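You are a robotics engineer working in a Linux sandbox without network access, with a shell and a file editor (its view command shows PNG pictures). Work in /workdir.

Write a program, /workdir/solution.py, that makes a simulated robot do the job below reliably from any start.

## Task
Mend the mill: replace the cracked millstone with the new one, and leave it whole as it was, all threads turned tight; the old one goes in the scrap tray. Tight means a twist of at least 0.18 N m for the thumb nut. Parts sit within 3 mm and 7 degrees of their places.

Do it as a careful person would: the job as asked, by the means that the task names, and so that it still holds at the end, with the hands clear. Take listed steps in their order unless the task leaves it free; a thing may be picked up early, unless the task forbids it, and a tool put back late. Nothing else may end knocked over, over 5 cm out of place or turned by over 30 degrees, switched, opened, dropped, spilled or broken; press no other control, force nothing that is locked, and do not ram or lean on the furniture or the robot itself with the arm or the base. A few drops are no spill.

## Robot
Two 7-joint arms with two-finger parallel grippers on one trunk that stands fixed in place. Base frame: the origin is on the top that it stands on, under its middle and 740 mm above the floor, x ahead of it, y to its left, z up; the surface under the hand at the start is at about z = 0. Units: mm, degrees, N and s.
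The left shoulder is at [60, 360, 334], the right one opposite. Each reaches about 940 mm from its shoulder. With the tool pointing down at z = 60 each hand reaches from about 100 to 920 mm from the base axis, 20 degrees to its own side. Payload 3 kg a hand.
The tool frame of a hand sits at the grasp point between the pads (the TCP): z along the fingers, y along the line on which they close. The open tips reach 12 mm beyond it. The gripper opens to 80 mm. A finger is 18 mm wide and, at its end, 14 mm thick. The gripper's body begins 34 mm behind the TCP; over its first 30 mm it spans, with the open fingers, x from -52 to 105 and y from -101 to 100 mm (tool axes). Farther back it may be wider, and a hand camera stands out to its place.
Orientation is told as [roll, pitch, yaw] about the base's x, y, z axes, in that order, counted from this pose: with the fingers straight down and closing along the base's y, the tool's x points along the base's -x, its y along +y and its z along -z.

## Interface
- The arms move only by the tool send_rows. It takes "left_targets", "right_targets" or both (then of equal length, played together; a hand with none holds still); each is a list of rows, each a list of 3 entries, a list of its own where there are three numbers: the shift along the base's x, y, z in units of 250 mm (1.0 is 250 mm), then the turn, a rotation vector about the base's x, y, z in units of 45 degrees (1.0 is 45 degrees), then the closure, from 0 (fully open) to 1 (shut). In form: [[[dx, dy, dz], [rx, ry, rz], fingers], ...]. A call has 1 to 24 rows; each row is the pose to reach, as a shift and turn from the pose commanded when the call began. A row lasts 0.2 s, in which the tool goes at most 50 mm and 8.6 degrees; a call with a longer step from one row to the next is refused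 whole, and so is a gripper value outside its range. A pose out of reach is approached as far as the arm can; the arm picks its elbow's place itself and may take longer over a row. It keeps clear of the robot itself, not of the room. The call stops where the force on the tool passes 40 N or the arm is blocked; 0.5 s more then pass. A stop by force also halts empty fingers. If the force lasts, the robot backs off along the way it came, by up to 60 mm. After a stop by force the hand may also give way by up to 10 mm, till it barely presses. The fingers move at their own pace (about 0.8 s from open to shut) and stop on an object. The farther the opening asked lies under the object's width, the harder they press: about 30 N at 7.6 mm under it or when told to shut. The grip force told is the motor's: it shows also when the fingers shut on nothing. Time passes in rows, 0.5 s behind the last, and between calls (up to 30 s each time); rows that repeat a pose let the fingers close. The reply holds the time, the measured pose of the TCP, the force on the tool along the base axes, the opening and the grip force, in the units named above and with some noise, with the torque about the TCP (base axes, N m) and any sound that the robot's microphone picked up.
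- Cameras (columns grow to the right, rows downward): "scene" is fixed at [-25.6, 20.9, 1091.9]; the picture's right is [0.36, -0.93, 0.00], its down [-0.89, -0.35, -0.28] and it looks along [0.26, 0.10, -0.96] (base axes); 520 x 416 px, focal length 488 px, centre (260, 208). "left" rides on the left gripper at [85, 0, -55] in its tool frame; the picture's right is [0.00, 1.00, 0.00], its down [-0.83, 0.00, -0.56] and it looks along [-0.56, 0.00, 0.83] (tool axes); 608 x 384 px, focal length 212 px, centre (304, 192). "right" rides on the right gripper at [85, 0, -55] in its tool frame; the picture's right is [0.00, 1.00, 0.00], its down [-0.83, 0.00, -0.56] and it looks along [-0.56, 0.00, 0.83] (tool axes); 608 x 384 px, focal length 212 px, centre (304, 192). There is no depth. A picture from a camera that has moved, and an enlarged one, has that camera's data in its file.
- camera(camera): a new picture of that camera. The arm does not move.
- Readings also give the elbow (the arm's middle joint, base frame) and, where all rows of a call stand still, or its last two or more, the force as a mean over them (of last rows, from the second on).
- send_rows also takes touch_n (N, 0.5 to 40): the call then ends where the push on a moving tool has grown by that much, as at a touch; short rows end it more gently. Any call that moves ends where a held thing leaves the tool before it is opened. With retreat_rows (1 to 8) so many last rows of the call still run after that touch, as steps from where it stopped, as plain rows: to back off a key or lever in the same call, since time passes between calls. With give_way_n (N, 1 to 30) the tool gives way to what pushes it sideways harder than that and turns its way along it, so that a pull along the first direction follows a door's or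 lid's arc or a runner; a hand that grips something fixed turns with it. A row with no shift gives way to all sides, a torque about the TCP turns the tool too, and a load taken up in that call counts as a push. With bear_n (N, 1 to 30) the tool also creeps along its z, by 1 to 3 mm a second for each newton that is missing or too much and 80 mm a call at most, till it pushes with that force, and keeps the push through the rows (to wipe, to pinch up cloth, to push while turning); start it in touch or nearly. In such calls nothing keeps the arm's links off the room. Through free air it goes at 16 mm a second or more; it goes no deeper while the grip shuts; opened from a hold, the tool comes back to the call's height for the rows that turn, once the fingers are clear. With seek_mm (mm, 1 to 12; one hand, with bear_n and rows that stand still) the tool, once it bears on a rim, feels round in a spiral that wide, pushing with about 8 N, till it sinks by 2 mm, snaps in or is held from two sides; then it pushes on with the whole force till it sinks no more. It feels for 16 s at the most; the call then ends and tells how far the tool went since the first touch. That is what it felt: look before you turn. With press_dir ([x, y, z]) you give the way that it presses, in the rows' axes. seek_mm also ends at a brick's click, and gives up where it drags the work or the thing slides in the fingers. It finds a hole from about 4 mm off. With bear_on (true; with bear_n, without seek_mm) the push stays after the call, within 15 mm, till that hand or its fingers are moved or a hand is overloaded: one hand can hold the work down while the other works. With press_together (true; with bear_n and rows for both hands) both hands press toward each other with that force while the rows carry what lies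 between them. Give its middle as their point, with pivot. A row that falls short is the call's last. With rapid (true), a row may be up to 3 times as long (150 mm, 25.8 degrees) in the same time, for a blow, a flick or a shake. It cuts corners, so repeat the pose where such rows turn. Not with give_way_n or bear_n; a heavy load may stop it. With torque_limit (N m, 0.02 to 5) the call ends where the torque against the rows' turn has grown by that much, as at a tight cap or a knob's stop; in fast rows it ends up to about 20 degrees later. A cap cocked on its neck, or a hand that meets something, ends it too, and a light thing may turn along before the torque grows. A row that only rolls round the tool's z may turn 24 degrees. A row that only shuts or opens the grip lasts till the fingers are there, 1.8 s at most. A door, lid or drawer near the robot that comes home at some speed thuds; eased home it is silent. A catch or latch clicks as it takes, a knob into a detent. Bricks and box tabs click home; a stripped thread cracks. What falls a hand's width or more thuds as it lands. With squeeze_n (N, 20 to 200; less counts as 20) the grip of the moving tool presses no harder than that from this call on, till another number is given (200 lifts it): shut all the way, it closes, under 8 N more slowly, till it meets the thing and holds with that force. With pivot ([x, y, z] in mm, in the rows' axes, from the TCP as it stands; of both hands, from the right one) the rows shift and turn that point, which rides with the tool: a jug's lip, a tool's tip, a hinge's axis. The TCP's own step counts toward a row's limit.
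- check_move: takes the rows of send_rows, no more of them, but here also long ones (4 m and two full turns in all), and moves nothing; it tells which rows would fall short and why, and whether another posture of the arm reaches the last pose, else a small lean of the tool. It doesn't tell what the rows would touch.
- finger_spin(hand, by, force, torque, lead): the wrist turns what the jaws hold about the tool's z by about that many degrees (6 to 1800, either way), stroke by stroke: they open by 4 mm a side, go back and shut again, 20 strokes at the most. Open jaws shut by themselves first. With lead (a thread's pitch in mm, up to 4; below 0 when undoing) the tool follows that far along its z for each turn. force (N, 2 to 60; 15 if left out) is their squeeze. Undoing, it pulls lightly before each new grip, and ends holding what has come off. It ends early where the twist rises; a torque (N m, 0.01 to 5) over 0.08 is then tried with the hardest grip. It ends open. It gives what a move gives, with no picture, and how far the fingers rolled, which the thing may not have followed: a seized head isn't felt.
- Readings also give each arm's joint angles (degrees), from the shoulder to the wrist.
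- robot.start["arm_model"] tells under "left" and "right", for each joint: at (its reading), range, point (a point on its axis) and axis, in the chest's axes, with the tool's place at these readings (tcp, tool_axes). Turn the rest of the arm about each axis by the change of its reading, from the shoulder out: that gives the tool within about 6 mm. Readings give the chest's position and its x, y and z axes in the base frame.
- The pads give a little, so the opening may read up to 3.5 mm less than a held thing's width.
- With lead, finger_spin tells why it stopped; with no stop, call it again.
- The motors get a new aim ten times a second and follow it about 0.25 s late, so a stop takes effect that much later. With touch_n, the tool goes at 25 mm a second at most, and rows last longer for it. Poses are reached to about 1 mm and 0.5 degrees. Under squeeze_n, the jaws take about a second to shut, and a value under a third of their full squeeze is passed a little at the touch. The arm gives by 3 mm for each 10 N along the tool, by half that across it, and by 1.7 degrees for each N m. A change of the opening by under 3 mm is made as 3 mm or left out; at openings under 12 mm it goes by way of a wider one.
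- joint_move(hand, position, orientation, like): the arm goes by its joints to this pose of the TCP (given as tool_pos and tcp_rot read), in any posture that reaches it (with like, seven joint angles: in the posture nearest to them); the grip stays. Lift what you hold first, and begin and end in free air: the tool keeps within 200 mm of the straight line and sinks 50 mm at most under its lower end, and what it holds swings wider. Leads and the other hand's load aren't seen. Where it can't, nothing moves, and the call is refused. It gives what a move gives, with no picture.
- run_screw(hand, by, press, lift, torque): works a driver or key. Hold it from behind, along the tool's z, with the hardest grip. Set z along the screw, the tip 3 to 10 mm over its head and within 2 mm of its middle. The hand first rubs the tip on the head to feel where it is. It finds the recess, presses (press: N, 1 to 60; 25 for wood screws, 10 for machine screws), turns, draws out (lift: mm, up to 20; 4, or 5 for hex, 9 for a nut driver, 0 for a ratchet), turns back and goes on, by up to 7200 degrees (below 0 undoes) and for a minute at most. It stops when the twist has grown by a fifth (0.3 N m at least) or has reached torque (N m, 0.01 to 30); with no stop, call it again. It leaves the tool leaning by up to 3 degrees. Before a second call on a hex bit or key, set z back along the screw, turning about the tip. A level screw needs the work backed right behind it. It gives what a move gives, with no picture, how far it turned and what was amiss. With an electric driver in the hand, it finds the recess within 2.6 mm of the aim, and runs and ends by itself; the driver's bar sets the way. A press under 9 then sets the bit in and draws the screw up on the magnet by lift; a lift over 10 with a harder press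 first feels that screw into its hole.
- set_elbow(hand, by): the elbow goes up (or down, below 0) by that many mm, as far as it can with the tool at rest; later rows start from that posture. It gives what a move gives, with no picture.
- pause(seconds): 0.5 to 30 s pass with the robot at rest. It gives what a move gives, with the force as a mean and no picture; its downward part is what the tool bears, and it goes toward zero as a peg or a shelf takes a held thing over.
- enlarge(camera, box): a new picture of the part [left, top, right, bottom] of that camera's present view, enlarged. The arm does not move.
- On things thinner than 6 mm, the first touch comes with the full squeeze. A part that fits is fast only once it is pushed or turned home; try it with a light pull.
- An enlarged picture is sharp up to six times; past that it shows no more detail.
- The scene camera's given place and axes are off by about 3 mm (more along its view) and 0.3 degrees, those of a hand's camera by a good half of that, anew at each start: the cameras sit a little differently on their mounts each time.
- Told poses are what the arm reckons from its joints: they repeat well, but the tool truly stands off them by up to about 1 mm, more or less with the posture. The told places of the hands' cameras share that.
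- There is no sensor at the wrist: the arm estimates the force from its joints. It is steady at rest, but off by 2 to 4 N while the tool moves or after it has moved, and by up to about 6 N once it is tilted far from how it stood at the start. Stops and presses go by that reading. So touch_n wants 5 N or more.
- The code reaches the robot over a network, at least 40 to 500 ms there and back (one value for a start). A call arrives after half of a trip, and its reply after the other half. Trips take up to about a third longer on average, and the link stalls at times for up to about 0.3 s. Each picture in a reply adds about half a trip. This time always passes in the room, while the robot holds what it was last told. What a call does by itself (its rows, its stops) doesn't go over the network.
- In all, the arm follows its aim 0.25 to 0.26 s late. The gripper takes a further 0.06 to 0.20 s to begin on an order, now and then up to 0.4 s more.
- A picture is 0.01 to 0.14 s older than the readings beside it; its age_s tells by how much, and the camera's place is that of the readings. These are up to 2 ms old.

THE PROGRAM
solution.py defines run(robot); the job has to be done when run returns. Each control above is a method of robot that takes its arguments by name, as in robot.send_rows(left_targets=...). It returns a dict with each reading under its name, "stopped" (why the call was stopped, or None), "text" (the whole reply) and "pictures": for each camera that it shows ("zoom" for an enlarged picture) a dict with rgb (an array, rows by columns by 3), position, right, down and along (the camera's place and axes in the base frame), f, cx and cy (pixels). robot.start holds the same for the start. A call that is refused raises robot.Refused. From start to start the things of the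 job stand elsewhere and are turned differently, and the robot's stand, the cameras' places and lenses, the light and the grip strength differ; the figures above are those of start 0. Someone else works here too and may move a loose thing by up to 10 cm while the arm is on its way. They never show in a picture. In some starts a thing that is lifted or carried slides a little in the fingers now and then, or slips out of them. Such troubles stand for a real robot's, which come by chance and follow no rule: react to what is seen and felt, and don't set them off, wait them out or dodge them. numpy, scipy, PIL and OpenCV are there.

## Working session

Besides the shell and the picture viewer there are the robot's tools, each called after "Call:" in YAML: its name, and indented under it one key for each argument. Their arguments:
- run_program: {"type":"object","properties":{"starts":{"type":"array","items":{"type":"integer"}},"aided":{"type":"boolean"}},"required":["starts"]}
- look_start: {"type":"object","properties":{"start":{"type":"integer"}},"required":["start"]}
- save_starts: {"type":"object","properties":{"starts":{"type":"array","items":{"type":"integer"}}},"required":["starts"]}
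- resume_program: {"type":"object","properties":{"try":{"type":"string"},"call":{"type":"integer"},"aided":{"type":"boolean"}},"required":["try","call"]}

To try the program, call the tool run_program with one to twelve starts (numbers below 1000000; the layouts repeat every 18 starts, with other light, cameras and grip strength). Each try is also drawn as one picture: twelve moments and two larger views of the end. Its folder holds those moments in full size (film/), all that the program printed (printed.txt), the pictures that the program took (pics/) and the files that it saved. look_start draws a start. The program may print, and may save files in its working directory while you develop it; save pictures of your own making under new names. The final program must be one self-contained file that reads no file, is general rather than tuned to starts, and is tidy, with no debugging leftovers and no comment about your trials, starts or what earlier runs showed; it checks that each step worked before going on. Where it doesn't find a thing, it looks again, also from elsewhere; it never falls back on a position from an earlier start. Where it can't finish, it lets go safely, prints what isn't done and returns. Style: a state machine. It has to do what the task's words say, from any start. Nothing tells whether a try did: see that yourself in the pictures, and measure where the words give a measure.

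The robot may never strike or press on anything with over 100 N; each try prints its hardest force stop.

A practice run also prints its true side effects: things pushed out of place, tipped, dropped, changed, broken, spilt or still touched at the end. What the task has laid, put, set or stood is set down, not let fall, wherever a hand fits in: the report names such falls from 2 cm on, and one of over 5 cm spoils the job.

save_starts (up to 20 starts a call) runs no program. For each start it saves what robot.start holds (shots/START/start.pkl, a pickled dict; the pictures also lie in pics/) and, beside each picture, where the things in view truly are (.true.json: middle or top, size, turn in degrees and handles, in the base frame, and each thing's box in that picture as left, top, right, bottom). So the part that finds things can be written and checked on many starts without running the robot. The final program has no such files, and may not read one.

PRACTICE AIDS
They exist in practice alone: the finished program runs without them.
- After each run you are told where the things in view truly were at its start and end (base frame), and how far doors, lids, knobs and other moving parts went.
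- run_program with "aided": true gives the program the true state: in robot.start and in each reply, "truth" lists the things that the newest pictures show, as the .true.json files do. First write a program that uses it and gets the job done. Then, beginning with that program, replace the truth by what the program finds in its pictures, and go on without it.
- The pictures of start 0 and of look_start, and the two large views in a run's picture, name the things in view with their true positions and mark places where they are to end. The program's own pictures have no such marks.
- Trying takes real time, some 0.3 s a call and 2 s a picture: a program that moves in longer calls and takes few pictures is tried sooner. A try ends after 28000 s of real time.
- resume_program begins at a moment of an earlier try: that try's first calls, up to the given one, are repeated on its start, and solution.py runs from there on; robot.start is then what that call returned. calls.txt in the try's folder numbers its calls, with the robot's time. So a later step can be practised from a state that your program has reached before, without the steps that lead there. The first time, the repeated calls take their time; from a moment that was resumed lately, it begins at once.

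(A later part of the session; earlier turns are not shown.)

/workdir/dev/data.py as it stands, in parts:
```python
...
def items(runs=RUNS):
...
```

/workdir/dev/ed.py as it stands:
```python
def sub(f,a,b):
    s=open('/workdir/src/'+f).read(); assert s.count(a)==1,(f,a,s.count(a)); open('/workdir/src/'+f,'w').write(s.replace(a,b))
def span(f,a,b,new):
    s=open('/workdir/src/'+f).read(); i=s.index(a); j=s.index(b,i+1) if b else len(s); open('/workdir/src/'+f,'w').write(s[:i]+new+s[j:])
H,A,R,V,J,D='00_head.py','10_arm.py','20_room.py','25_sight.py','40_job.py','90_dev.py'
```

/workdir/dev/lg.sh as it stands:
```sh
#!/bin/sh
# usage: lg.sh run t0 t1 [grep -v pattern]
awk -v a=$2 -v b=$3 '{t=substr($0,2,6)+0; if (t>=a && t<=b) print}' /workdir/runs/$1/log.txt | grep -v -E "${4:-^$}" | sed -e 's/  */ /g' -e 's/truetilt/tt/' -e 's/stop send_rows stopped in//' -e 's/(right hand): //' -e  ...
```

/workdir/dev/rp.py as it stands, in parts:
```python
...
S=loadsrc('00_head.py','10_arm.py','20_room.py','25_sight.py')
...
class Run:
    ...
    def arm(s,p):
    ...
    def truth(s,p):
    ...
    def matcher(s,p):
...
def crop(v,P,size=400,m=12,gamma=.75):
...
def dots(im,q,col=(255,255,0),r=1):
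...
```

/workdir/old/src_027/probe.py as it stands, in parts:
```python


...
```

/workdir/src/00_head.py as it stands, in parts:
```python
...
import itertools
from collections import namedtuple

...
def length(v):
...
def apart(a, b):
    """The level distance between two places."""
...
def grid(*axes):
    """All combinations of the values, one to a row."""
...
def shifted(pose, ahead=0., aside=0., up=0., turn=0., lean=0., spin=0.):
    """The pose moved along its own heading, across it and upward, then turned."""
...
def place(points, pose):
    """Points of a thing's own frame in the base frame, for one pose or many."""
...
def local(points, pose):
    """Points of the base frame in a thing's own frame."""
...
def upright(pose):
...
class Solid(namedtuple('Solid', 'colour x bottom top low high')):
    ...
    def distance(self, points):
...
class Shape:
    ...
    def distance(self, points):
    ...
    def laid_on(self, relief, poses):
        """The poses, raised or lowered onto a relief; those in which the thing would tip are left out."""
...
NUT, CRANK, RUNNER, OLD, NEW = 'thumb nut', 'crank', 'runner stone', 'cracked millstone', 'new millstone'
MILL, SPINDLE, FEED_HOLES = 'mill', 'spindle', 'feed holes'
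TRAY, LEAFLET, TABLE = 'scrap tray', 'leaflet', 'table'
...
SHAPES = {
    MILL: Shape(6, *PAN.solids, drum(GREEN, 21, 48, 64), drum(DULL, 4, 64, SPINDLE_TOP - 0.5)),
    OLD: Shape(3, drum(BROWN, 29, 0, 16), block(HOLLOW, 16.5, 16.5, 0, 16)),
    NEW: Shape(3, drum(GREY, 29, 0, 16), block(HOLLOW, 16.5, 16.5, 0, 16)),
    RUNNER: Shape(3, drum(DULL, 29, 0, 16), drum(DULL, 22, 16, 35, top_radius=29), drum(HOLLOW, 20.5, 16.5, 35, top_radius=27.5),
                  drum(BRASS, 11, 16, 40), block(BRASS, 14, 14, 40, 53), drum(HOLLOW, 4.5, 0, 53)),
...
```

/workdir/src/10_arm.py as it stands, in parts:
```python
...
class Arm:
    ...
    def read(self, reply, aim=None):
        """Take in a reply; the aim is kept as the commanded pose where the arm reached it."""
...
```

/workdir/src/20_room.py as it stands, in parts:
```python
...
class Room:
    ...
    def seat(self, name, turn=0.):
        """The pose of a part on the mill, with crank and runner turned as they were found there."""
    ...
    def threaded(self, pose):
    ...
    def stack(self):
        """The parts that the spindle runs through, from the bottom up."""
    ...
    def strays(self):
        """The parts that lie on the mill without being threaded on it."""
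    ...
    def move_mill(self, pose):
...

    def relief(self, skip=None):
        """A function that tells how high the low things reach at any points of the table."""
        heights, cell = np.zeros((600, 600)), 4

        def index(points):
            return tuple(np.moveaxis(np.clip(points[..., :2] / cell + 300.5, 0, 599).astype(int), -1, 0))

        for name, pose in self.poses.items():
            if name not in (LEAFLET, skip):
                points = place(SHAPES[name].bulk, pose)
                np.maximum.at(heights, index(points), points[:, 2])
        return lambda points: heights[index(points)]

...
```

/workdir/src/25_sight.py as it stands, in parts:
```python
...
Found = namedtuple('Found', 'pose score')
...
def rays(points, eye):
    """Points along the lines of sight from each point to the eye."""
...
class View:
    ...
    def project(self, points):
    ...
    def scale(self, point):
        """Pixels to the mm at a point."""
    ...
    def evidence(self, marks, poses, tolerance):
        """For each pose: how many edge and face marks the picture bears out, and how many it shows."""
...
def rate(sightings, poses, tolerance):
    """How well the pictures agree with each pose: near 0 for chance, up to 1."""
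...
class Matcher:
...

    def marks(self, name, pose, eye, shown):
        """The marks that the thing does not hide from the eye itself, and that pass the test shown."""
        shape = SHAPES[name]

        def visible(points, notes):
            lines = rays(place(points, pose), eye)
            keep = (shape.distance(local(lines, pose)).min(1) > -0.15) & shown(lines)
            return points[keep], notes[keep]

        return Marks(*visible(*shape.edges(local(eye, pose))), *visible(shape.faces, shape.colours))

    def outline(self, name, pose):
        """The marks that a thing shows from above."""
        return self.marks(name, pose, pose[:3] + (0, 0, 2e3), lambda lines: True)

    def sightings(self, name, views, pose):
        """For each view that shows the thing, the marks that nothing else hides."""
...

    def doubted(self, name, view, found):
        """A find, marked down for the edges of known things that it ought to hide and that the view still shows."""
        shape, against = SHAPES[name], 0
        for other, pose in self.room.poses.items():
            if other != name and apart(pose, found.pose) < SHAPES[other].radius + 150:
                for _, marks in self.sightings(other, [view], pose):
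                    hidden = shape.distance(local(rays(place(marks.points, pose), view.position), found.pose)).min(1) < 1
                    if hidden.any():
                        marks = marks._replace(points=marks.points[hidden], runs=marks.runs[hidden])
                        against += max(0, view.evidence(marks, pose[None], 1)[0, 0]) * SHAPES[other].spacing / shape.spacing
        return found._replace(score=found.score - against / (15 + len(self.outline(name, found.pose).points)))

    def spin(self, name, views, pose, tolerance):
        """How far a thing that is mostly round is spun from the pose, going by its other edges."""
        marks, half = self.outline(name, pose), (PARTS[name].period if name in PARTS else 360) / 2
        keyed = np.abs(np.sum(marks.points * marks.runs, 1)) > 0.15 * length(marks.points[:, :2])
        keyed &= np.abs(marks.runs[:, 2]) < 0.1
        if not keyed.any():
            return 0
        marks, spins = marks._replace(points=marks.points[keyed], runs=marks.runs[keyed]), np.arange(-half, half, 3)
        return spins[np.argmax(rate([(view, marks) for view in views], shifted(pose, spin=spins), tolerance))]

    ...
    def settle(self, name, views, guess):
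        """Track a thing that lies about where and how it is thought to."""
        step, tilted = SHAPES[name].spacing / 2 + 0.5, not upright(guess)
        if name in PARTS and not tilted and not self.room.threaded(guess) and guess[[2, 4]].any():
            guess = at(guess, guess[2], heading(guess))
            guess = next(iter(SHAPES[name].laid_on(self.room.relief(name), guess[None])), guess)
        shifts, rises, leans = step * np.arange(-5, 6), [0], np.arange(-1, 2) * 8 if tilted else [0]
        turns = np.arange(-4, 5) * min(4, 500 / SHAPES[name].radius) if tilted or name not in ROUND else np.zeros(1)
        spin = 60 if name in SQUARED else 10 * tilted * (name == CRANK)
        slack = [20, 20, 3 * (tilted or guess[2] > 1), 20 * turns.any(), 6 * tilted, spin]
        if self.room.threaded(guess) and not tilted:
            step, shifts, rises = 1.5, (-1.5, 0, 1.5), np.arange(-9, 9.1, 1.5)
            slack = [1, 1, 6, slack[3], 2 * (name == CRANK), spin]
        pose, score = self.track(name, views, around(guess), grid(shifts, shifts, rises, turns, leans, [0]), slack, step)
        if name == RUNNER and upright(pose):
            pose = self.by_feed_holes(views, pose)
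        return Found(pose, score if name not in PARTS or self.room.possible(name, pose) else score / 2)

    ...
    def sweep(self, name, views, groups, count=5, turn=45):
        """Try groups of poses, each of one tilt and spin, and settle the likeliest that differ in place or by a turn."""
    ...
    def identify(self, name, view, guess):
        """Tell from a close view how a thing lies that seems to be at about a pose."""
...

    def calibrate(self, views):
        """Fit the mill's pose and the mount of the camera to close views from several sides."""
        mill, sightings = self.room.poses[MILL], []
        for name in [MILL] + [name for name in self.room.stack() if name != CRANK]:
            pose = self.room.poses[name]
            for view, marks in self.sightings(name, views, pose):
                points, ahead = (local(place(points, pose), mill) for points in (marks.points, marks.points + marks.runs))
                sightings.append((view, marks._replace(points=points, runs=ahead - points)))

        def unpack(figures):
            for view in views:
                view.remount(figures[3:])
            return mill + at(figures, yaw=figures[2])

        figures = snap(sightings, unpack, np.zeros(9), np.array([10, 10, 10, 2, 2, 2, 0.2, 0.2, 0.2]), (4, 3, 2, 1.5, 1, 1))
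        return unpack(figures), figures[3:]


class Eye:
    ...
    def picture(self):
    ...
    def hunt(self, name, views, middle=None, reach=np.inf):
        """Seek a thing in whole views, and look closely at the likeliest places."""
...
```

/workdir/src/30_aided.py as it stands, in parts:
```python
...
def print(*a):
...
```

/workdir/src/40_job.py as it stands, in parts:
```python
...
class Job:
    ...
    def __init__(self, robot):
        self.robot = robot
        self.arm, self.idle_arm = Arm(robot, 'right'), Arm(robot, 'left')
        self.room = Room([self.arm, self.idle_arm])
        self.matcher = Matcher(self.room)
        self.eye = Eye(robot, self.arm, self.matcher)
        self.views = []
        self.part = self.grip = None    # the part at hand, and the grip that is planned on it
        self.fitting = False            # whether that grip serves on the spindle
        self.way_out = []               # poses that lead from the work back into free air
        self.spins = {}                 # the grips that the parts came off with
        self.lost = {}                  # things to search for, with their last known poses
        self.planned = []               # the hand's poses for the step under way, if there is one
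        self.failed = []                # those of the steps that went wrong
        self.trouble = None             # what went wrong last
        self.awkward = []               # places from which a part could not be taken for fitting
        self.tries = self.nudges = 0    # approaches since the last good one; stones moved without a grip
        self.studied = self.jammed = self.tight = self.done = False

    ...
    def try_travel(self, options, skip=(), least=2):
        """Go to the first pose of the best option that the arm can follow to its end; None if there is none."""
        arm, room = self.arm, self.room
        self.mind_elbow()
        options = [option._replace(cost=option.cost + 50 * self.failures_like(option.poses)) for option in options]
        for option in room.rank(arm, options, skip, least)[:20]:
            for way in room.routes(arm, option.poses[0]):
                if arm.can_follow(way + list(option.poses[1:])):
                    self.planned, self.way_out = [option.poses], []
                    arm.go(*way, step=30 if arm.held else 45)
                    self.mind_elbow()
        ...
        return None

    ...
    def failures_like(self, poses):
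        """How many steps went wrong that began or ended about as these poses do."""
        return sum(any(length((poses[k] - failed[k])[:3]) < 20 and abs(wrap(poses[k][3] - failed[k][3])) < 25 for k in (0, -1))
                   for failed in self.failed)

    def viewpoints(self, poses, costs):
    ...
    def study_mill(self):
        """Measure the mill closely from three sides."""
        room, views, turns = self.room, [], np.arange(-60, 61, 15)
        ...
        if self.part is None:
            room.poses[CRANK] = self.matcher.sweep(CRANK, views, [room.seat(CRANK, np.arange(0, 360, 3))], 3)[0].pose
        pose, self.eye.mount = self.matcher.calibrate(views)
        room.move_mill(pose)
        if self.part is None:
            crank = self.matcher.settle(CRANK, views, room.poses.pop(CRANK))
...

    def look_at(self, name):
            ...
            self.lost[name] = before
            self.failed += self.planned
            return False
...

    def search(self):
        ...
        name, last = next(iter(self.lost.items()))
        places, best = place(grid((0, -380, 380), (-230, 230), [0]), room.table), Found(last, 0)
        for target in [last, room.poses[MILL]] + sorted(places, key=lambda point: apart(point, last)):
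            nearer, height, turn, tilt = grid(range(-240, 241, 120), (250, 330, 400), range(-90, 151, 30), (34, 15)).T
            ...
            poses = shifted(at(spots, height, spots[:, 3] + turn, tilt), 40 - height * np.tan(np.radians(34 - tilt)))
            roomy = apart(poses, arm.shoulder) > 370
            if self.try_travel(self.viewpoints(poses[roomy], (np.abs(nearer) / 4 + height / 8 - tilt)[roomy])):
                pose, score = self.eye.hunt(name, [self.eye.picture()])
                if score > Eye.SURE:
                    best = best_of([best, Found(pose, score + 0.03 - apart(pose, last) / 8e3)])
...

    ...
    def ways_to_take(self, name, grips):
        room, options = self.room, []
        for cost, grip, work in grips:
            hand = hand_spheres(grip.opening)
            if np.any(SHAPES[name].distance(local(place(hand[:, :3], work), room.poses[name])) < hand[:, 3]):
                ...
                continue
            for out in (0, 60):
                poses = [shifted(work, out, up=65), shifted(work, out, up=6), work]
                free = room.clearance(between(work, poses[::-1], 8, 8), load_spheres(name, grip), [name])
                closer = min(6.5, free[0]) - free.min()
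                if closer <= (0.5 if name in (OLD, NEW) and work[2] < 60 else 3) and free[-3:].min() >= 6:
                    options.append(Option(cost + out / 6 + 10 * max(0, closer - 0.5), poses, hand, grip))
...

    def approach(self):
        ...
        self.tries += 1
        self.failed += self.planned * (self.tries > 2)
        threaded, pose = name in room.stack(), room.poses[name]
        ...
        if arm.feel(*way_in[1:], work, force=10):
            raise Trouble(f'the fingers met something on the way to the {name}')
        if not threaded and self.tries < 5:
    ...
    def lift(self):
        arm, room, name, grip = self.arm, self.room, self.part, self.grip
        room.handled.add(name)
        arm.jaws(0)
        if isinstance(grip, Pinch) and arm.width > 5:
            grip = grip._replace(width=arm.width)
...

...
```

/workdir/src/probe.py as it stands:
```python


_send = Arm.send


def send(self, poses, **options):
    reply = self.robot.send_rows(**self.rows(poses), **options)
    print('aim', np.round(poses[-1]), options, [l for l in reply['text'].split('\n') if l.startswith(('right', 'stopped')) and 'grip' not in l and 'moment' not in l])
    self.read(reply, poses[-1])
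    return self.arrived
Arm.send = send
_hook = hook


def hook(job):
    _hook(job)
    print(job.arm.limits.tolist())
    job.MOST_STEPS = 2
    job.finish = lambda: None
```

Call:
resume_program:
  try: "040_start128"
  call: 74
  aided: true

```text
start 128: the program ran to its end; ended at 160 s after 6 calls; force stops 0; side effects: none; picture: runs/041_start128/film.png
truly, at the start (base frame, mm): new millstone middle [349.0, 362.0, 8.0], turned -109.0 degrees; runner stone middle [310.0, 150.0, 107.0], turned -90.0 degrees; mill crank middle [310.0, 111.0, 142.0], turned -90.0 degrees; thumb nut middle [310.0, 150.0, 145.0], turned -90.0 degrees; scrap tray top [156.0, -96.0, 4.0], turned -104.0 degrees; leaflet middle [576.0, 378.0, 133.0], turned -79.0 degrees
truly, at the end (base frame, mm): new millstone middle [349.0, 362.0, 8.0], turned -109.0 degrees; runner stone middle [310.0, 150.0, 107.0], turned -90.0 degrees; mill crank middle [310.0, 110.0, 140.0], turned -90.0 degrees; thumb nut middle [273.0, 127.0, 61.0], turned -68.0 degrees; cracked millstone middle [310.0, 150.0, 72.0], turned -90.0 degrees; poppy seed mill middle [298.0, 150.0, 75.0], turned -90.0 degrees; scrap tray middle [156.0, -96.0, 15.0], turned -104.0 degrees; leaflet middle [576.0, 378.0, 133.0], turned -79.0 degrees
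[[-164.0, 164.0], [-99.0, 99.0], [-164.0, 164.0], [6.0, 174.0], [-164.0, 164.0], [-33.0, 179.0], [-209.0, 119.0]]
aim [218.  96. 148. 210.  40.   0.] {} ['right_tool_pos: [218.2, 96.2, 148.2]', 'right_tcp_rot: [-0.3, 40.1, -150.5]', 'right_contact_force: [-0.3, 0.7, -3.5]', 'right_width: 42.0', 'right_joint angles: [-24.0, -37.6, 100.2, 154.1, -30.2, -8.1, -91.6]', 'right_elbow: [-94.1, -202.8, 575.8]', "right joints allow a turn about the tool's z of: [90.0, -160.0]"]
aim [217.  95. 106. 210.  40.   0.] {} ['right_tool_pos: [217.1, 94.4, 106.4]', 'right_tcp_rot: [-0.2, 40.2, -150.4]', 'right_contact_force: [-0.3, 1.0, -4.4]', 'right_width: 42.0', 'right_joint angles: [-30.7, -44.9, 108.9, 152.8, -28.3, -14.2, -87.5]', 'right_elbow: [-108.0, -168.9, 538.9]', "right joints allow a turn about the tool's z of: [80.0, -60.0]"]
aim [269. 125.  80. 210.  40.   0.] {'touch_n': 10} ['right_tool_pos: [217.0, 94.7, 89.9]', 'right_tcp_rot: [-0.3, 40.1, -150.4]', 'right_contact_force: [0.3, 1.0, -4.1]', 'right_width: 42.0', 'right_joint angles: [-33.0, -47.8, 111.9, 151.9, -27.5, -16.3, -86.0]', 'right_elbow: [-112.0, -157.1, 523.1]', "right hand out of reach, approached as far as the arm can: row 5 (row 5: the arm would meet the robot's body; short by 3.0 mm and 0.0 degrees)", "right joints allow a turn about the tool's z of: [80.0, 0.0]"]
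done False t=160 pics 2 gap 822 ['160:approach:the fingers met something o']
```

```bash
cd /workdir/dev; sed -i 's/job.MOST_STEPS = 2/job.MOST_STEPS = 3/' ../src/probe.py; ./lg.sh 040_start137 200 220 'sweep|elbow|identify' | tail -7; python mkresume.py 040_start137 131 approach probe.py
```

```text
[ 205.4 c131 p 24] APPROACH cracked 
[ 205.4 c131 p 24] travel of 45 (7,) None
[ 205.4 c131 p 24] travel of 270 (7,) None
[ 205.4 c131 p 24] travel of 496 (7,) None
[ 205.4 c131 p 24] SLIDE cracked 
[ 219.5 c133 p 24] travel of 576 () cost 429 [ 251.5 -140 29 -57.4] NoneType
[ 219.5 c134 p 25] check cracked 0.65 [ 204.6 -123.4 0 -43.2 0 1.8] ERR [ 0.6 -0.4 0 ] yaw 2.6 tt 180
decide 131 {'part': 'cracked millstone', 'fitting': False, 'studied': True, 'tight': False} ['mill', 'leaflet', 'new millstone', 'thumb nut', 'crank', 'runner stone', 'scrap tray', 'cracked millstone'] []
```

Call:
resume_program:
  try: "040_start137"
  call: 131
  aided: true

```text
start 137: the program ran to its end; ended at 228 s after 12 calls; force stops 1, the hardest at 40 N; side effects: cracked bed stone was dropped, not set down; picture: runs/042_start137/film.png
truly, at the start (base frame, mm): new millstone middle [184.0, 103.0, 8.0], turned -18.0 degrees; runner stone middle [219.0, -7.0, 107.0], turned -135.0 degrees; mill crank middle [192.0, -35.0, 142.0], turned -135.0 degrees; thumb nut middle [219.0, -7.0, 145.0], turned -135.0 degrees; cracked millstone middle [219.0, -7.0, 72.0], turned -135.0 degrees; leaflet middle [605.0, 151.0, 133.0], turned -136.0 degrees
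truly, at the end (base frame, mm): new millstone middle [184.0, 103.0, 8.0], turned -18.0 degrees; runner stone middle [364.0, 245.0, 27.0], turned -144.0 degrees; mill crank middle [337.0, -172.0, 22.0], turned -85.0 degrees; thumb nut middle [385.0, -42.0, 11.0], turned 91.0 degrees; cracked millstone middle [205.0, -124.0, 8.0], turned -134.0 degrees; scrap tray top [118.0, -210.0, 4.0], turned -108.0 degrees; poppy seed mill middle [211.0, 2.0, 75.0], turned -135.0 degrees; scrap tray middle [118.0, -210.0, 15.0], turned -108.0 degrees
, 'right_mean force: [0.15, -2.67, -0.56]', 'right_width: 0.0', 'right_joint angles: [6.2, -17.0, 69.4, 173.7, 52.4, 20.2, 81.0]', 'right_elbow: [-12.1, -290.1, 645.1]', "right joints allow a turn about the tool's z of: [50.0, -290.0]"]
aim [ 205. -123.   43.  -57.    0.    0.] {} ['right_tool_pos: [204.4, -122.4, 42.7]', 'right_tcp_rot: [-0.2, -0.2, -57.0]', 'right_contact_force: [-1.0, -2.4, -1.3]', 'right_width: 0.0', 'right_joint angles: [-71.0, -12.0, 148.4, 167.8, 70.2, 6.6, 64.9]', 'right_elbow: [56.8, -218.9, 628.9]', "right joints allow a turn about the tool's z of: [60.0, -280.0]"]
aim [ 205. -123.   23.  -57.    0.    0.] {'touch_n': 7} ['right_tool_pos: [204.4, -122.8, 28.6]', 'right_tcp_rot: [-0.2, -0.2, -56.9]', 'right_contact_force: [-1.3, -1.6, -0.6]', 'right_width: 0.0', 'right_joint angles: [-68.7, -17.8, 148.0, 164.1, 84.3, 9.4, 53.3]', 'right_elbow: [41.0, -191.9, 613.9]', "right joints allow a turn about the tool's z of: [60.0, -260.0]", "stopped in row 5 (right hand): the force on the tool changed by as much as was asked; the commanded pose now lies on the row's line, as far along as the tool got"]
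aim [ 251. -140.   29.  -57.   -0.    0.] {'bear_n': 10, 'press_dir': [0, 0, -1]} ['right_tool_pos: [208.3, -124.8, 28.4]', 'right_tcp_rot: [-0.2, -0.2, -57.0]', 'right_contact_force: [-0.4, -2.2, -1.1]', 'right_width: 0.0', 'right_joint angles: [-69.0, -17.9, 147.4, 164.1, 84.0, 9.6, 52.7]', 'right_elbow: [43.1, -191.9, 613.2]', "right joints allow a turn about the tool's z of: [60.0, -260.0]", 'stopped in row 2 (right hand): the force on the tool passed its limit at 40 N (the readings are from after the stop); the commanded pose is now the measured one']
aim [ 208. -125.   93.  -57.   -0.    0.] {} ['right_tool_pos: [208.4, -125.1, 93.9]', 'right_tcp_rot: [0.0, -0.2, -57.0]', 'right_contact_force: [-1.8, -1.8, -1.8]', 'right_width: 0.0', 'right_joint angles: [1.7, -19.3, 74.5, 173.1, 57.1, 22.1, 77.2]', 'right_elbow: [-25.9, -282.9, 640.1]', "right joints allow a turn about the tool's z of: [50.0, -290.0]"]
aim [ 208. -125.   93.  -57.   -0.    0.] {} ['right_tool_pos: [208.4, -125.1, 93.8]', 'right_tcp_rot: [0.0, -0.2, -57.0]', 'right_contact_force: [-1.7, -1.8, -1.9]', 'right_mean force: [-1.68, -1.72, -1.99]', 'right_width: 79.6', 'right_joint angles: [1.7, -19.3, 74.5, 173.1, 57.1, 22.0, 77.3]', 'right_elbow: [-25.9, -282.9, 640.1]', "right joints allow a turn about the tool's z of: [50.0, -290.0]"]
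done False t=227 pics 4 gap 381 []
```

```bash
cd /workdir; PYTHONPATH=dev python - <<'E'
from ed import *
# 1
sub(V,'''        shape, against = SHAPES[name], 0
''','''        shape, against, bore = SHAPES[name], 0, 6 * self.room.threaded(found.pose)
''')
sub(V,'''                    hidden = shape.distance(local(rays(place(marks.points, pose), view.position), found.pose)).min(1) < 1
''','''                    points = place(marks.points, pose)
                    hidden = shape.distance(local(rays(points, view.position), found.pose)).min(1) < 1
                    hidden &= apart(points, found.pose) > bore
''')
# 4
sub(R,"def relief(self, skip=None):","def relief(self, skip=()):")
sub(R,"if name not in (LEAFLET, skip):","if name not in (LEAFLET, *skip):")
sub(V,"self.room.relief(name), guess[None]","self.room.relief([name, *self.room.stack()]), guess[None]")
# 2
sub(J,'''        places, best = place(grid((0, -380, 380), (-230, 230), [0]), room.table), Found(last, 0)
''','''        places, best, stands = place(grid((0, -380, 380), (-230, 230), [0]), room.table), Found(last, 0), []
''')
sub(J,'''            roomy = apart(poses, arm.shoulder) > 370
            if self.try_travel(self.viewpoints(poses[roomy], (np.abs(nearer) / 4 + height / 8 - tilt)[roomy])):
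                pose, score = self.eye.hunt(name, [self.eye.picture()])
''','''            costs = np.abs(nearer) / 4 + height / 8 - tilt + 60 * sum(apart(spots, stand) < 80 for stand in stands)
            roomy = apart(poses, arm.shoulder) > 370
            if self.try_travel(self.viewpoints(poses[roomy], costs[roomy])):
                view = self.eye.picture()
                stands.append(view.position)
                pose, score = self.eye.hunt(name, [view])
''')
# 3
sub(J,'''            for out in (0, 60):
''','''            for out in (0,) if stray else (0, 60):
''')
sub(J,'''        room, options = self.room, []
        for cost, grip, work in grips:
''','''        """Options for the grips: from above or, on the table, from the side, as to a stone under the mill's pan."""
        room, options, stray = self.room, [], name in self.room.strays()
        for cost, grip, work in grips:
''')
sub(J,"(0.5 if name in (OLD, NEW) and work[2] < 60 else 3)","(0.5 if name in (OLD, NEW) and not stray else 3)")
# 5
sub(J,'''        room.handled.add(name)
''','''        room.handled.add(name)
        self.studied &= name not in room.strays()
''')
sub(J,'''        """Measure the mill closely from three sides."""''','''        """Measure the mill closely from three sides: before the work, and whenever it may have been pushed."""''')
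sub(J,'''            room.poses[CRANK] = self.matcher.sweep(CRANK, views, [room.seat(CRANK, np.arange(0, 360, 3))], 3)[0].pose
''','''            room.poses[CRANK] = self.matcher.sweep(CRANK, views, [room.seat(CRANK, np.arange(0, 360, 3))], 3)[0].pose
        else:
            room.move_mill(self.matcher.pushed_mill(views))
''')
sub(V,'''    def calibrate(self, views):''','''    def pushed_mill(self, views):
        """The pose of the mill, which may have been shifted and turned a good way."""
        pose = self.settle(MILL, views, self.room.poses[MILL]).pose
        poses = shifted(pose, turn=np.arange(-30, 31, 2))
        return poses[np.argmax(rate(self.sightings(MILL, views, pose), poses, 1.5))]

    def calibrate(self, views):''')
# 6
sub(H,"from collections import namedtuple","from collections import defaultdict, namedtuple")
sub(J,"        self.failed = []                # those of the steps that went wrong","        self.failed = defaultdict(list)  # for each part, those of the steps that went wrong")
sub(J,'''        options = [option._replace(cost=option.cost + 50 * self.failures_like(option.poses)) for option in options]
''','''        failures = [self.failures_like(option.poses) for option in options]
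        options = [option._replace(cost=option.cost + 50 * count) for option, count in zip(options, failures) if count < 4]
''')
sub(J,"for failed in self.failed)","for failed in self.failed[self.part])")
sub(J,"self.failed += self.planned * (self.tries > 2)","self.failed[name] += self.planned * (self.tries > 2)")
t=open(J).read().replace("self.failed += self.planned","self.failed[self.part] += self.planned"); open(J,'w').write(t)
sub(J,"f'the fingers met something on the way to the {name}'","f'the fingers did not get down to the {name}'")
E
cd dev; cat > dbg5.py <<'E'
from rp import *
for d,p in (('040_start124',11),('040_start124',13),('040_start123',58),('040_start128',12)):
    r=Run(d); v=r.view(p); m=r.matcher(p); t=r.truth(p)[S.NUT]
    f=m.identify(S.NUT,v,t+[1,1,3,0,0,0]); print(d,p,f,t)
r=Run('040_start129')
for ps in ((55,56,57),(67,68,69),(79,80,81)):
    m=r.matcher(ps[0]); vs=[r.view(p) for p in ps]; print('before',m.room.poses[S.MILL]); q=m.pushed_mill(vs); m.room.move_mill(q); print(q, m.calibrate(vs), r.truth(ps[-1])[S.MILL])
E
OMP_NUM_THREADS=1 python dbg5.py
```

```text
040_start124 11 Found(pose=array([310.7, 150.7, 145.9,  -6. ,  -0. ,   0. ]), score=np.float64(0.16246492275577168)) [310. 150. 141.  -6.   0.   0.]
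040_start124 13 Found(pose=array([310.7, 150.7, 146.1,   0. ,  -0. ,   0. ]), score=np.float64(0.007264902997821232)) [310. 150. 141.  -6.   0.   0.]
040_start123 58 Found(pose=array([310.8, 149.7, 149.3,  -0. ,   0. ,  -0. ]), score=np.float64(0.20875358094218266)) [310. 150. 141. -95.   0.   0.]
040_start128 12 Found(pose=array([272.6, 127.8,  62.4, 304.4,   0.3,   0. ]), score=np.float64(0.5379758019537408)) [273. 127.  50. -68.   0.   0.]
before [ 324.5   98.5    0.  -135.7    0.    -0. ]
[ 318.2   88.7   -0.  -123.7   -0.    -0. ] (array([ 318.3,   88.7,   -0. , -123.4,   -0. ,   -0. ]), array([ 0.1, -0.6, -1.4, -0.2,  0. ,  0.2])) [ 319.1   89.5    0.  -123.     0.     0. ]
before [ 322.9   95.1    0.  -135.7    0.    -0. ]
[ 318.4   89.1    0.  -123.7    0.    -0. ] (array([ 318.3,   88.8,    0. , -121.9,    0. ,   -0. ]), array([ 0. , -0.6, -1.3, -0.1, -0. ,  0.1])) [ 319.1   89.5    0.  -123.     0.     0. ]
before [ 320.9   91.7    0.  -137.4    0.    -0. ]
[ 318.2   88.9    0.  -123.4    0.    -0. ] (array([ 318.2,   88.8,    0. , -123.2,    0. ,   -0. ]), array([ 0. , -0.7, -1.4, -0.1, -0. ,  0.1])) [ 319.1   89.5    0.  -123.     0.     0. ]Traceback (most recent call last):
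  File "<stdin>", line 67, in <module>
FileNotFoundError: [Errno 2] No such file or directory: '40_job.py'
```

```bash
cd /workdir; PYTHONPATH=dev python - <<'E'
from ed import *
f='src/'+J
t=open(f).read().replace("self.failed += self.planned","self.failed[self.part] += self.planned"); open(f,'w').write(t)
sub(J,"f'the fingers met something on the way to the {name}'","f'the fingers did not get down to the {name}'")
E
grep -n "self.failed" src/40_job.py; cd dev; cat > dbg5.py <<'E'
from rp import *
ims=[]
for d,p in (('040_start124',11),('040_start124',13),('040_start123',58)):
    r=Run(d); v=r.view(p); m=r.matcher(p); t=r.truth(p)[S.NUT]; name=S.NUT; shape=S.SHAPES[name]
    f=m.settle(S.NUT,[v],t); print(d,p,f,t,v.position)
    im,pr=crop(v,S.place(shape.hull,t),500,80)
    for other,pose in m.room.poses.items():
        for _,marks in m.sightings(other,[v],pose):
            pts=S.place(marks.points,pose)
            hid=(shape.distance(S.local(S.rays(pts,v.position),f.pose)).min(1)<1)&(S.apart(pts,f.pose)>6)
            if hid.any():
                mk=marks._replace(points=marks.points[hid],runs=marks.runs[hid]); print('  ',other,hid.sum(),v.evidence(mk,pose[None],1)[0,0]); dots(im,pr(pts[hid]),(0,0,255),2)
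    for _,marks in m.sightings(name,[v],f.pose): dots(im,pr(S.place(marks.points,f.pose)))
    ims.append(im)
cv2.imwrite('/workdir/m.png',np.hstack(ims))
r=Run('040_start128'); p=12; v=r.view(p); m=r.matcher(p); t=r.truth(p)[S.NUT]
rel=m.room.relief([S.NUT,*m.room.stack()]); print(m.room.stack()); print(S.SHAPES[S.NUT].laid_on(rel,t[None]), rel(S.place(S.SHAPES[S.NUT].hull,t))); print(m.settle(S.NUT,[v],t))
E
OMP_NUM_THREADS=1 python dbg5.py
```

```text
22:        self.failed = defaultdict(list)  # for each part, those of the steps that went wrong
69:                   for failed in self.failed[self.part])
167:            self.failed[self.part] += self.planned
298:        self.failed[name] += self.planned * (self.tries > 2)
631:            self.failed[self.part] += self.planned
040_start124 11 Found(pose=array([310.7, 150.7, 145.6,  -6. ,  -0. ,   0. ]), score=np.float64(0.5269681312208496)) [310. 150. 141.  -6.   0.   0.] [311.4 147.3 341.7]
   runner stone 50 21.042208945508218
   crank 63 11.615209134751723
040_start124 13 Found(pose=array([310.4, 150.4, 146.5,  -6. ,   0. ,  -0. ]), score=np.float64(0.49040121991135877)) [310. 150. 141.  -6.   0.   0.] [311.4 147.3 341.7]
   runner stone 61 27.031693533963526
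   crank 63 11.74571258091153
040_start123 58 Found(pose=array([310.7, 149.7, 149.5, -95. ,  -0. ,   0. ]), score=np.float64(0.4877255515238428)) [310. 150. 141. -95.   0.   0.] [310.4 151.6 341.7]
   runner stone 53 24.228503482046612
   crank 62 9.155354558419535
['cracked millstone', 'runner stone', 'crank']
[[273. 127.  48. -68.   0.   0.]] [48. 48. 48. 48. 48. 48. 48. 48. 48. 48. 48. 48. 48. 48. 48. 48. 48. 48. 48. 48. 48. 48. 48. 48. 48. 48. 48. 48. 48. 48. 48. 48.]
Found(pose=array([272.7, 127.7,  58.6, -68. ,  -0. ,  -0. ]), score=np.float64(0.4452959635954607))
```

View /workdir/m.png

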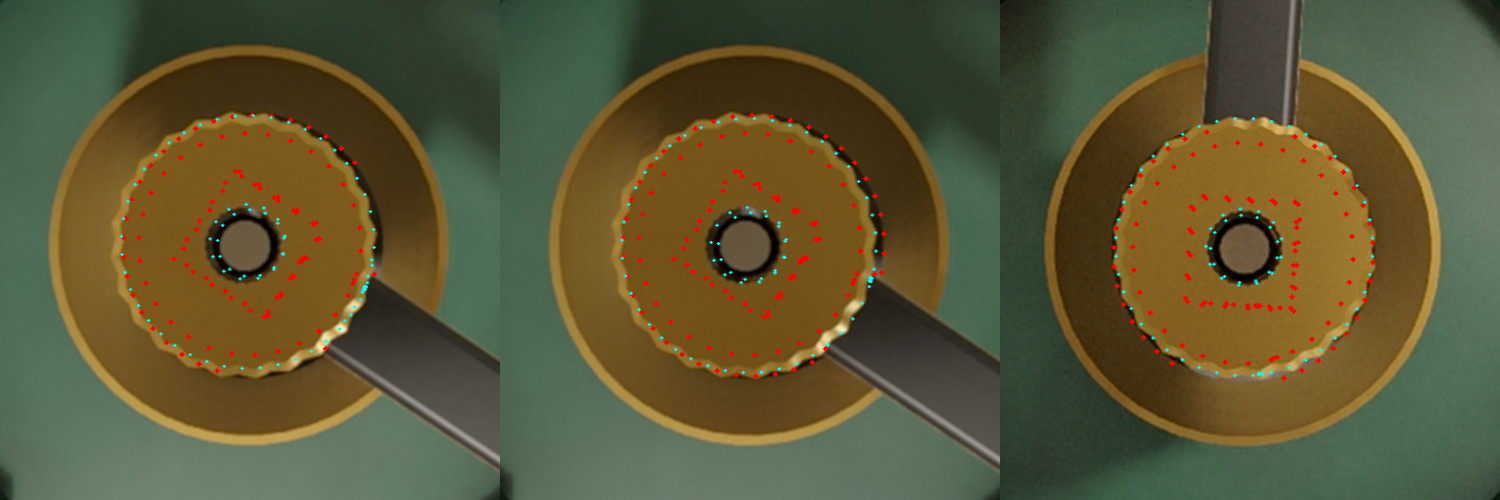

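```bash
cd /workdir; PYTHONPATH=dev python - <<'E'
from ed import *
span(V,'''    def doubted(''','''    def spin(''','''    def doubted(self, name, view, found):
        """A find, marked down for edges of known things that it ought to hide, and that the view shows away from its own."""
        shape, against = SHAPES[name], 0
        own = view.project(place(self.marks(name, found.pose, view.position).points, found.pose))
        for other, pose in self.room.poses.items():
            if other != name and apart(pose, found.pose) < SHAPES[other].radius + 150:
                for _, marks in self.sightings(other, [view], pose):
                    points = place(marks.points, pose)
                    hidden = shape.distance(local(rays(points, view.position), found.pose)).min(1) < 1
                    hidden &= length(view.project(points)[:, None] - own).min(1) > 2 * view.scale(found.pose[:3])
                    if hidden.any():
                        marks = marks._replace(points=marks.points[hidden], runs=marks.runs[hidden])
                        against += max(0, view.evidence(marks, pose[None], 1)[0, 0]) * SHAPES[other].spacing / shape.spacing
        return found._replace(score=found.score - against / (15 + len(self.outline(name, found.pose).points)))

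''')
sub(V,"    def marks(self, name, pose, eye, shown):","    def marks(self, name, pose, eye, shown=lambda lines: True):")
sub(V,"pose[:3] + (0, 0, 2e3), lambda lines: True)","pose[:3] + (0, 0, 2e3))")
sub(V,'''        step, tilted = SHAPES[name].spacing / 2 + 0.5, not upright(guess)
''','''        step, tilted = SHAPES[name].spacing / 2 + 0.5, not upright(guess)
        propped = tilted
''')
sub(V,'''            guess = next(iter(SHAPES[name].laid_on(self.room.relief([name, *self.room.stack()]), guess[None])), guess)
''','''            laid = SHAPES[name].laid_on(self.room.relief([name, *self.room.stack()]), guess[None])
            guess, propped = (laid[0], False) if len(laid) else (guess, guess[2] > 1)
''')
sub(V,"3 * (tilted or guess[2] > 1)","3 * propped")
E
grep -n "def spin" src/25_sight.py; cd dev; cat > dbg5.py <<'E'
from rp import *
for d,p in (('040_start124',11),('040_start124',13),('040_start123',58),('040_start128',12)):
    r=Run(d); v=r.view(p); m=r.matcher(p); t=r.truth(p)[S.NUT]
    f=m.identify(S.NUT,v,t+[1,1,3,0,0,0]); print(d,p,f,t)
E
OMP_NUM_THREADS=1 python dbg5.py; cat t_checks.py t_hunt.py; nproc
```

```text
206:    def spin(self, name, views, pose, tolerance):
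040_start124 11 Found(pose=array([310.7, 150.7, 145.9,  -6. ,  -0. ,   0. ]), score=np.float64(0.4481529026597342)) [310. 150. 141.  -6.   0.   0.]
040_start124 13 Found(pose=array([310.7, 150.7, 146.1,   0. ,  -0. ,   0. ]), score=np.float64(0.2994464360480933)) [310. 150. 141.  -6.   0.   0.]
040_start123 58 Found(pose=array([310.8, 149.7, 149.3,  -0. ,   0. ,  -0. ]), score=np.float64(0.5102890706988871)) [310. 150. 141. -95.   0.   0.]
040_start128 12 Found(pose=array([272.9, 127.9,  60.8, 242.7,   1.3,   0. ]), score=np.float64(0.6132307648172266)) [273. 127.  50. -68.   0.   0.]
from rp import *
import re,collections
res=collections.defaultdict(list)
for d in sys.argv[1:]:
    r=Run(d)
    for l in open(r.d+'/log.txt'):
        g=re.match(r'\[.*p *(\d+)\]    check (.*) (-?\d\.\d\d) \[(.*?)\] ERR \[(.*?)\]',l)
        if not g: continue
        p,n,sc=int(g[1]),g[2],float(g[3]); pose=np.array(g[4].split(),float); err=np.array(g[5].split(),float)
        if np.abs(err).max()>5: continue
        m=r.matcher(p); v=r.view(p); f=m.settle(n,[v],pose); f2=m.doubted(n,v,f)
        res[n,m.room.threaded(pose)].append((f.score,f2.score,(f.pose-pose+np.r_[err,0,0,0])[2]))
        if f2.score<.36: print(d,p,n,sc,round(f.score,2),round(f2.score,2),pose,m.room.possible(n,f.pose) if n in S.PARTS else '')
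for k,v in res.items():
    v=np.array(v); print(k,len(v),'plain',np.percentile(v[:,0]*100,[0,10,50]),'doubted',np.percentile(v[:,1]*100,[0,10,50]),'dz',np.percentile(v[:,2],[0,50,100]))
from rp import *
import re
# stage 1 on whole views, stage 2 on the zooms that followed
def centre_true(r,p,n):
    for l in r.P[:p][::-1]:
        for t in l['truth'] or []:
            if TRUE.get(t['name'])==n and 'centre' in t: return np.array(t['centre']),t.get('tilt',0)
for spec in sys.argv[1:]:
    d,lo,hi=spec.split(':'); r=Run(d); L=open(r.d+'/log.txt').read().split('\n'); done=set()
    for l in L:
        g=re.match(r'\[.*p *(\d+)\]    (sweep|check) (\D*?) [\[\-0]',l)
        if not g or not int(lo)<=int(g[1])<=int(hi) or g[1] in done or g[3] not in S.PARTS: continue
        p,n=int(g[1]),g[3]; m=r.matcher(p); v=r.view(p); sh=S.SHAPES[n]; c,tt=centre_true(r,p,n); t=time.time()
        if n not in m.room.handled or n in m.room.poses: continue
        done.add(g[1])
        if r.P[p-1]['kind']=='camera':
            out=[]
            for groups in m.ways_to_lie(n,m.spots(n,[v])):
                out.append(' '.join(f"{'*'*int(S.length(sh.centre(f.pose)-c)<.7*sh.radius)}{f.score:.2f}" for f in m.sweep(n,[v],groups,6,360)[:3]))
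            print(d[4:],p,n[:6],'WHOLE vis',int(v.shows(c[None])[0]),f'tt{tt:.0f}',' | '.join(out),f'{time.time()-t:.0f}s',flush=True)
        elif g[2]=='check':
            pose=np.array(re.findall(r'\[([^\]c]*)\]',l)[0].split(),float); f=m.identify(n,v,pose); e=S.length(sh.centre(f.pose)-c)
            if f.score>.27 or S.length(sh.centre(pose)-c)<.7*sh.radius: print('   ',p,'old',re.search(r' (-?\d\.\d\d) ',l)[1],f'new {f.score:.2f} err {e:.0f} tilt {abs(S.wrap(f.pose[4])):.0f}/{tt:.0f} {time.time()-t:.0f}s',flush=True)
2
```

```bash
cd /workdir; ls; wc -l src/*.py; cat build.sh; ls dev runs | head -150
```

```text
__pycache__
build.sh
dev
m.png
m0.png
m1.png
old
pics
runs
shots
solution.py
src
start0
tab.py
   325 src/00_head.py
   160 src/10_arm.py
   161 src/20_room.py
   463 src/25_sight.py
    89 src/30_aided.py
   657 src/40_job.py
   138 src/90_dev.py
    32 src/91_resume.py
    33 src/95_drop.py
    37 src/96_slip.py
    19 src/probe.py
     9 src/resume.py
  2123 total
#!/bin/sh
# usage: build.sh files...
cd /workdir/src; cat "$@" > ../solution.py; cd ..; python -m py_compile solution.py
dev:
base.py
cal.pkl
cal0.pkl
cal1.pkl
col.pkl
data.py
dbg1.py
dbg2.py
dbg3.py
dbg4.py
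dbg5.py
ed.py
fitlib.py
holes.pkl
holes_f.pkl
kin.py
layouts.py
lg.sh
mkresume.py
mock.py
mont.py
overlay.py
par.sh
rp.py
show.py
slips.py
t1.py
t2.py
t3.py
t4.py
t5.py
t6.py
t7.py
t7s.py
t_checks.py
t_col.py
t_holes.py
t_holes2.py
t_holes3.py
t_holes4.py
t_hunt.py
t_plan.py
t_survey.py
util.py

runs:
002_start0
003_start0
004_start0
005_start0
006_start0
007_start0
008_start0
009_start0
010_start0
011_start0
012_start1
012_start10
012_start11
012_start13
012_start14
012_start15
012_start16
012_start3
012_start6
012_start8
013_start6
014_start1
014_start11
014_start14
014_start3
014_start6
014_start8
015_start6
016_start11
017_start18
017_start20
017_start22
017_start23
017_start24
017_start25
017_start26
017_start27
017_start29
017_start31
017_start33
017_start35
018_start29
019_start26
020_start0
020_start1
021_start27
021_start31
021_start38
021_start40
021_start41
021_start43
021_start44
021_start47
021_start48
021_start51
021_start52
021_start53
022_start41
023_start41
024_start27
024_start38
024_start41
024_start44
024_start47
024_start48
024_start51
024_start54
024_start55
024_start56
024_start57
024_start58
025_start44
025_start59
025_start60
025_start61
025_start62
025_start63
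025_start64
025_start65
025_start66
025_start67
025_start68
025_start69
026_start44
026_start62
026_start67
026_start72
026_start74
026_start75
026_start77
026_start79
026_start80
026_start82
026_start83
026_start87
027_start101
027_start102
027_start87
027_start88
027_start89
027_start90
027_start91
027_start92
```

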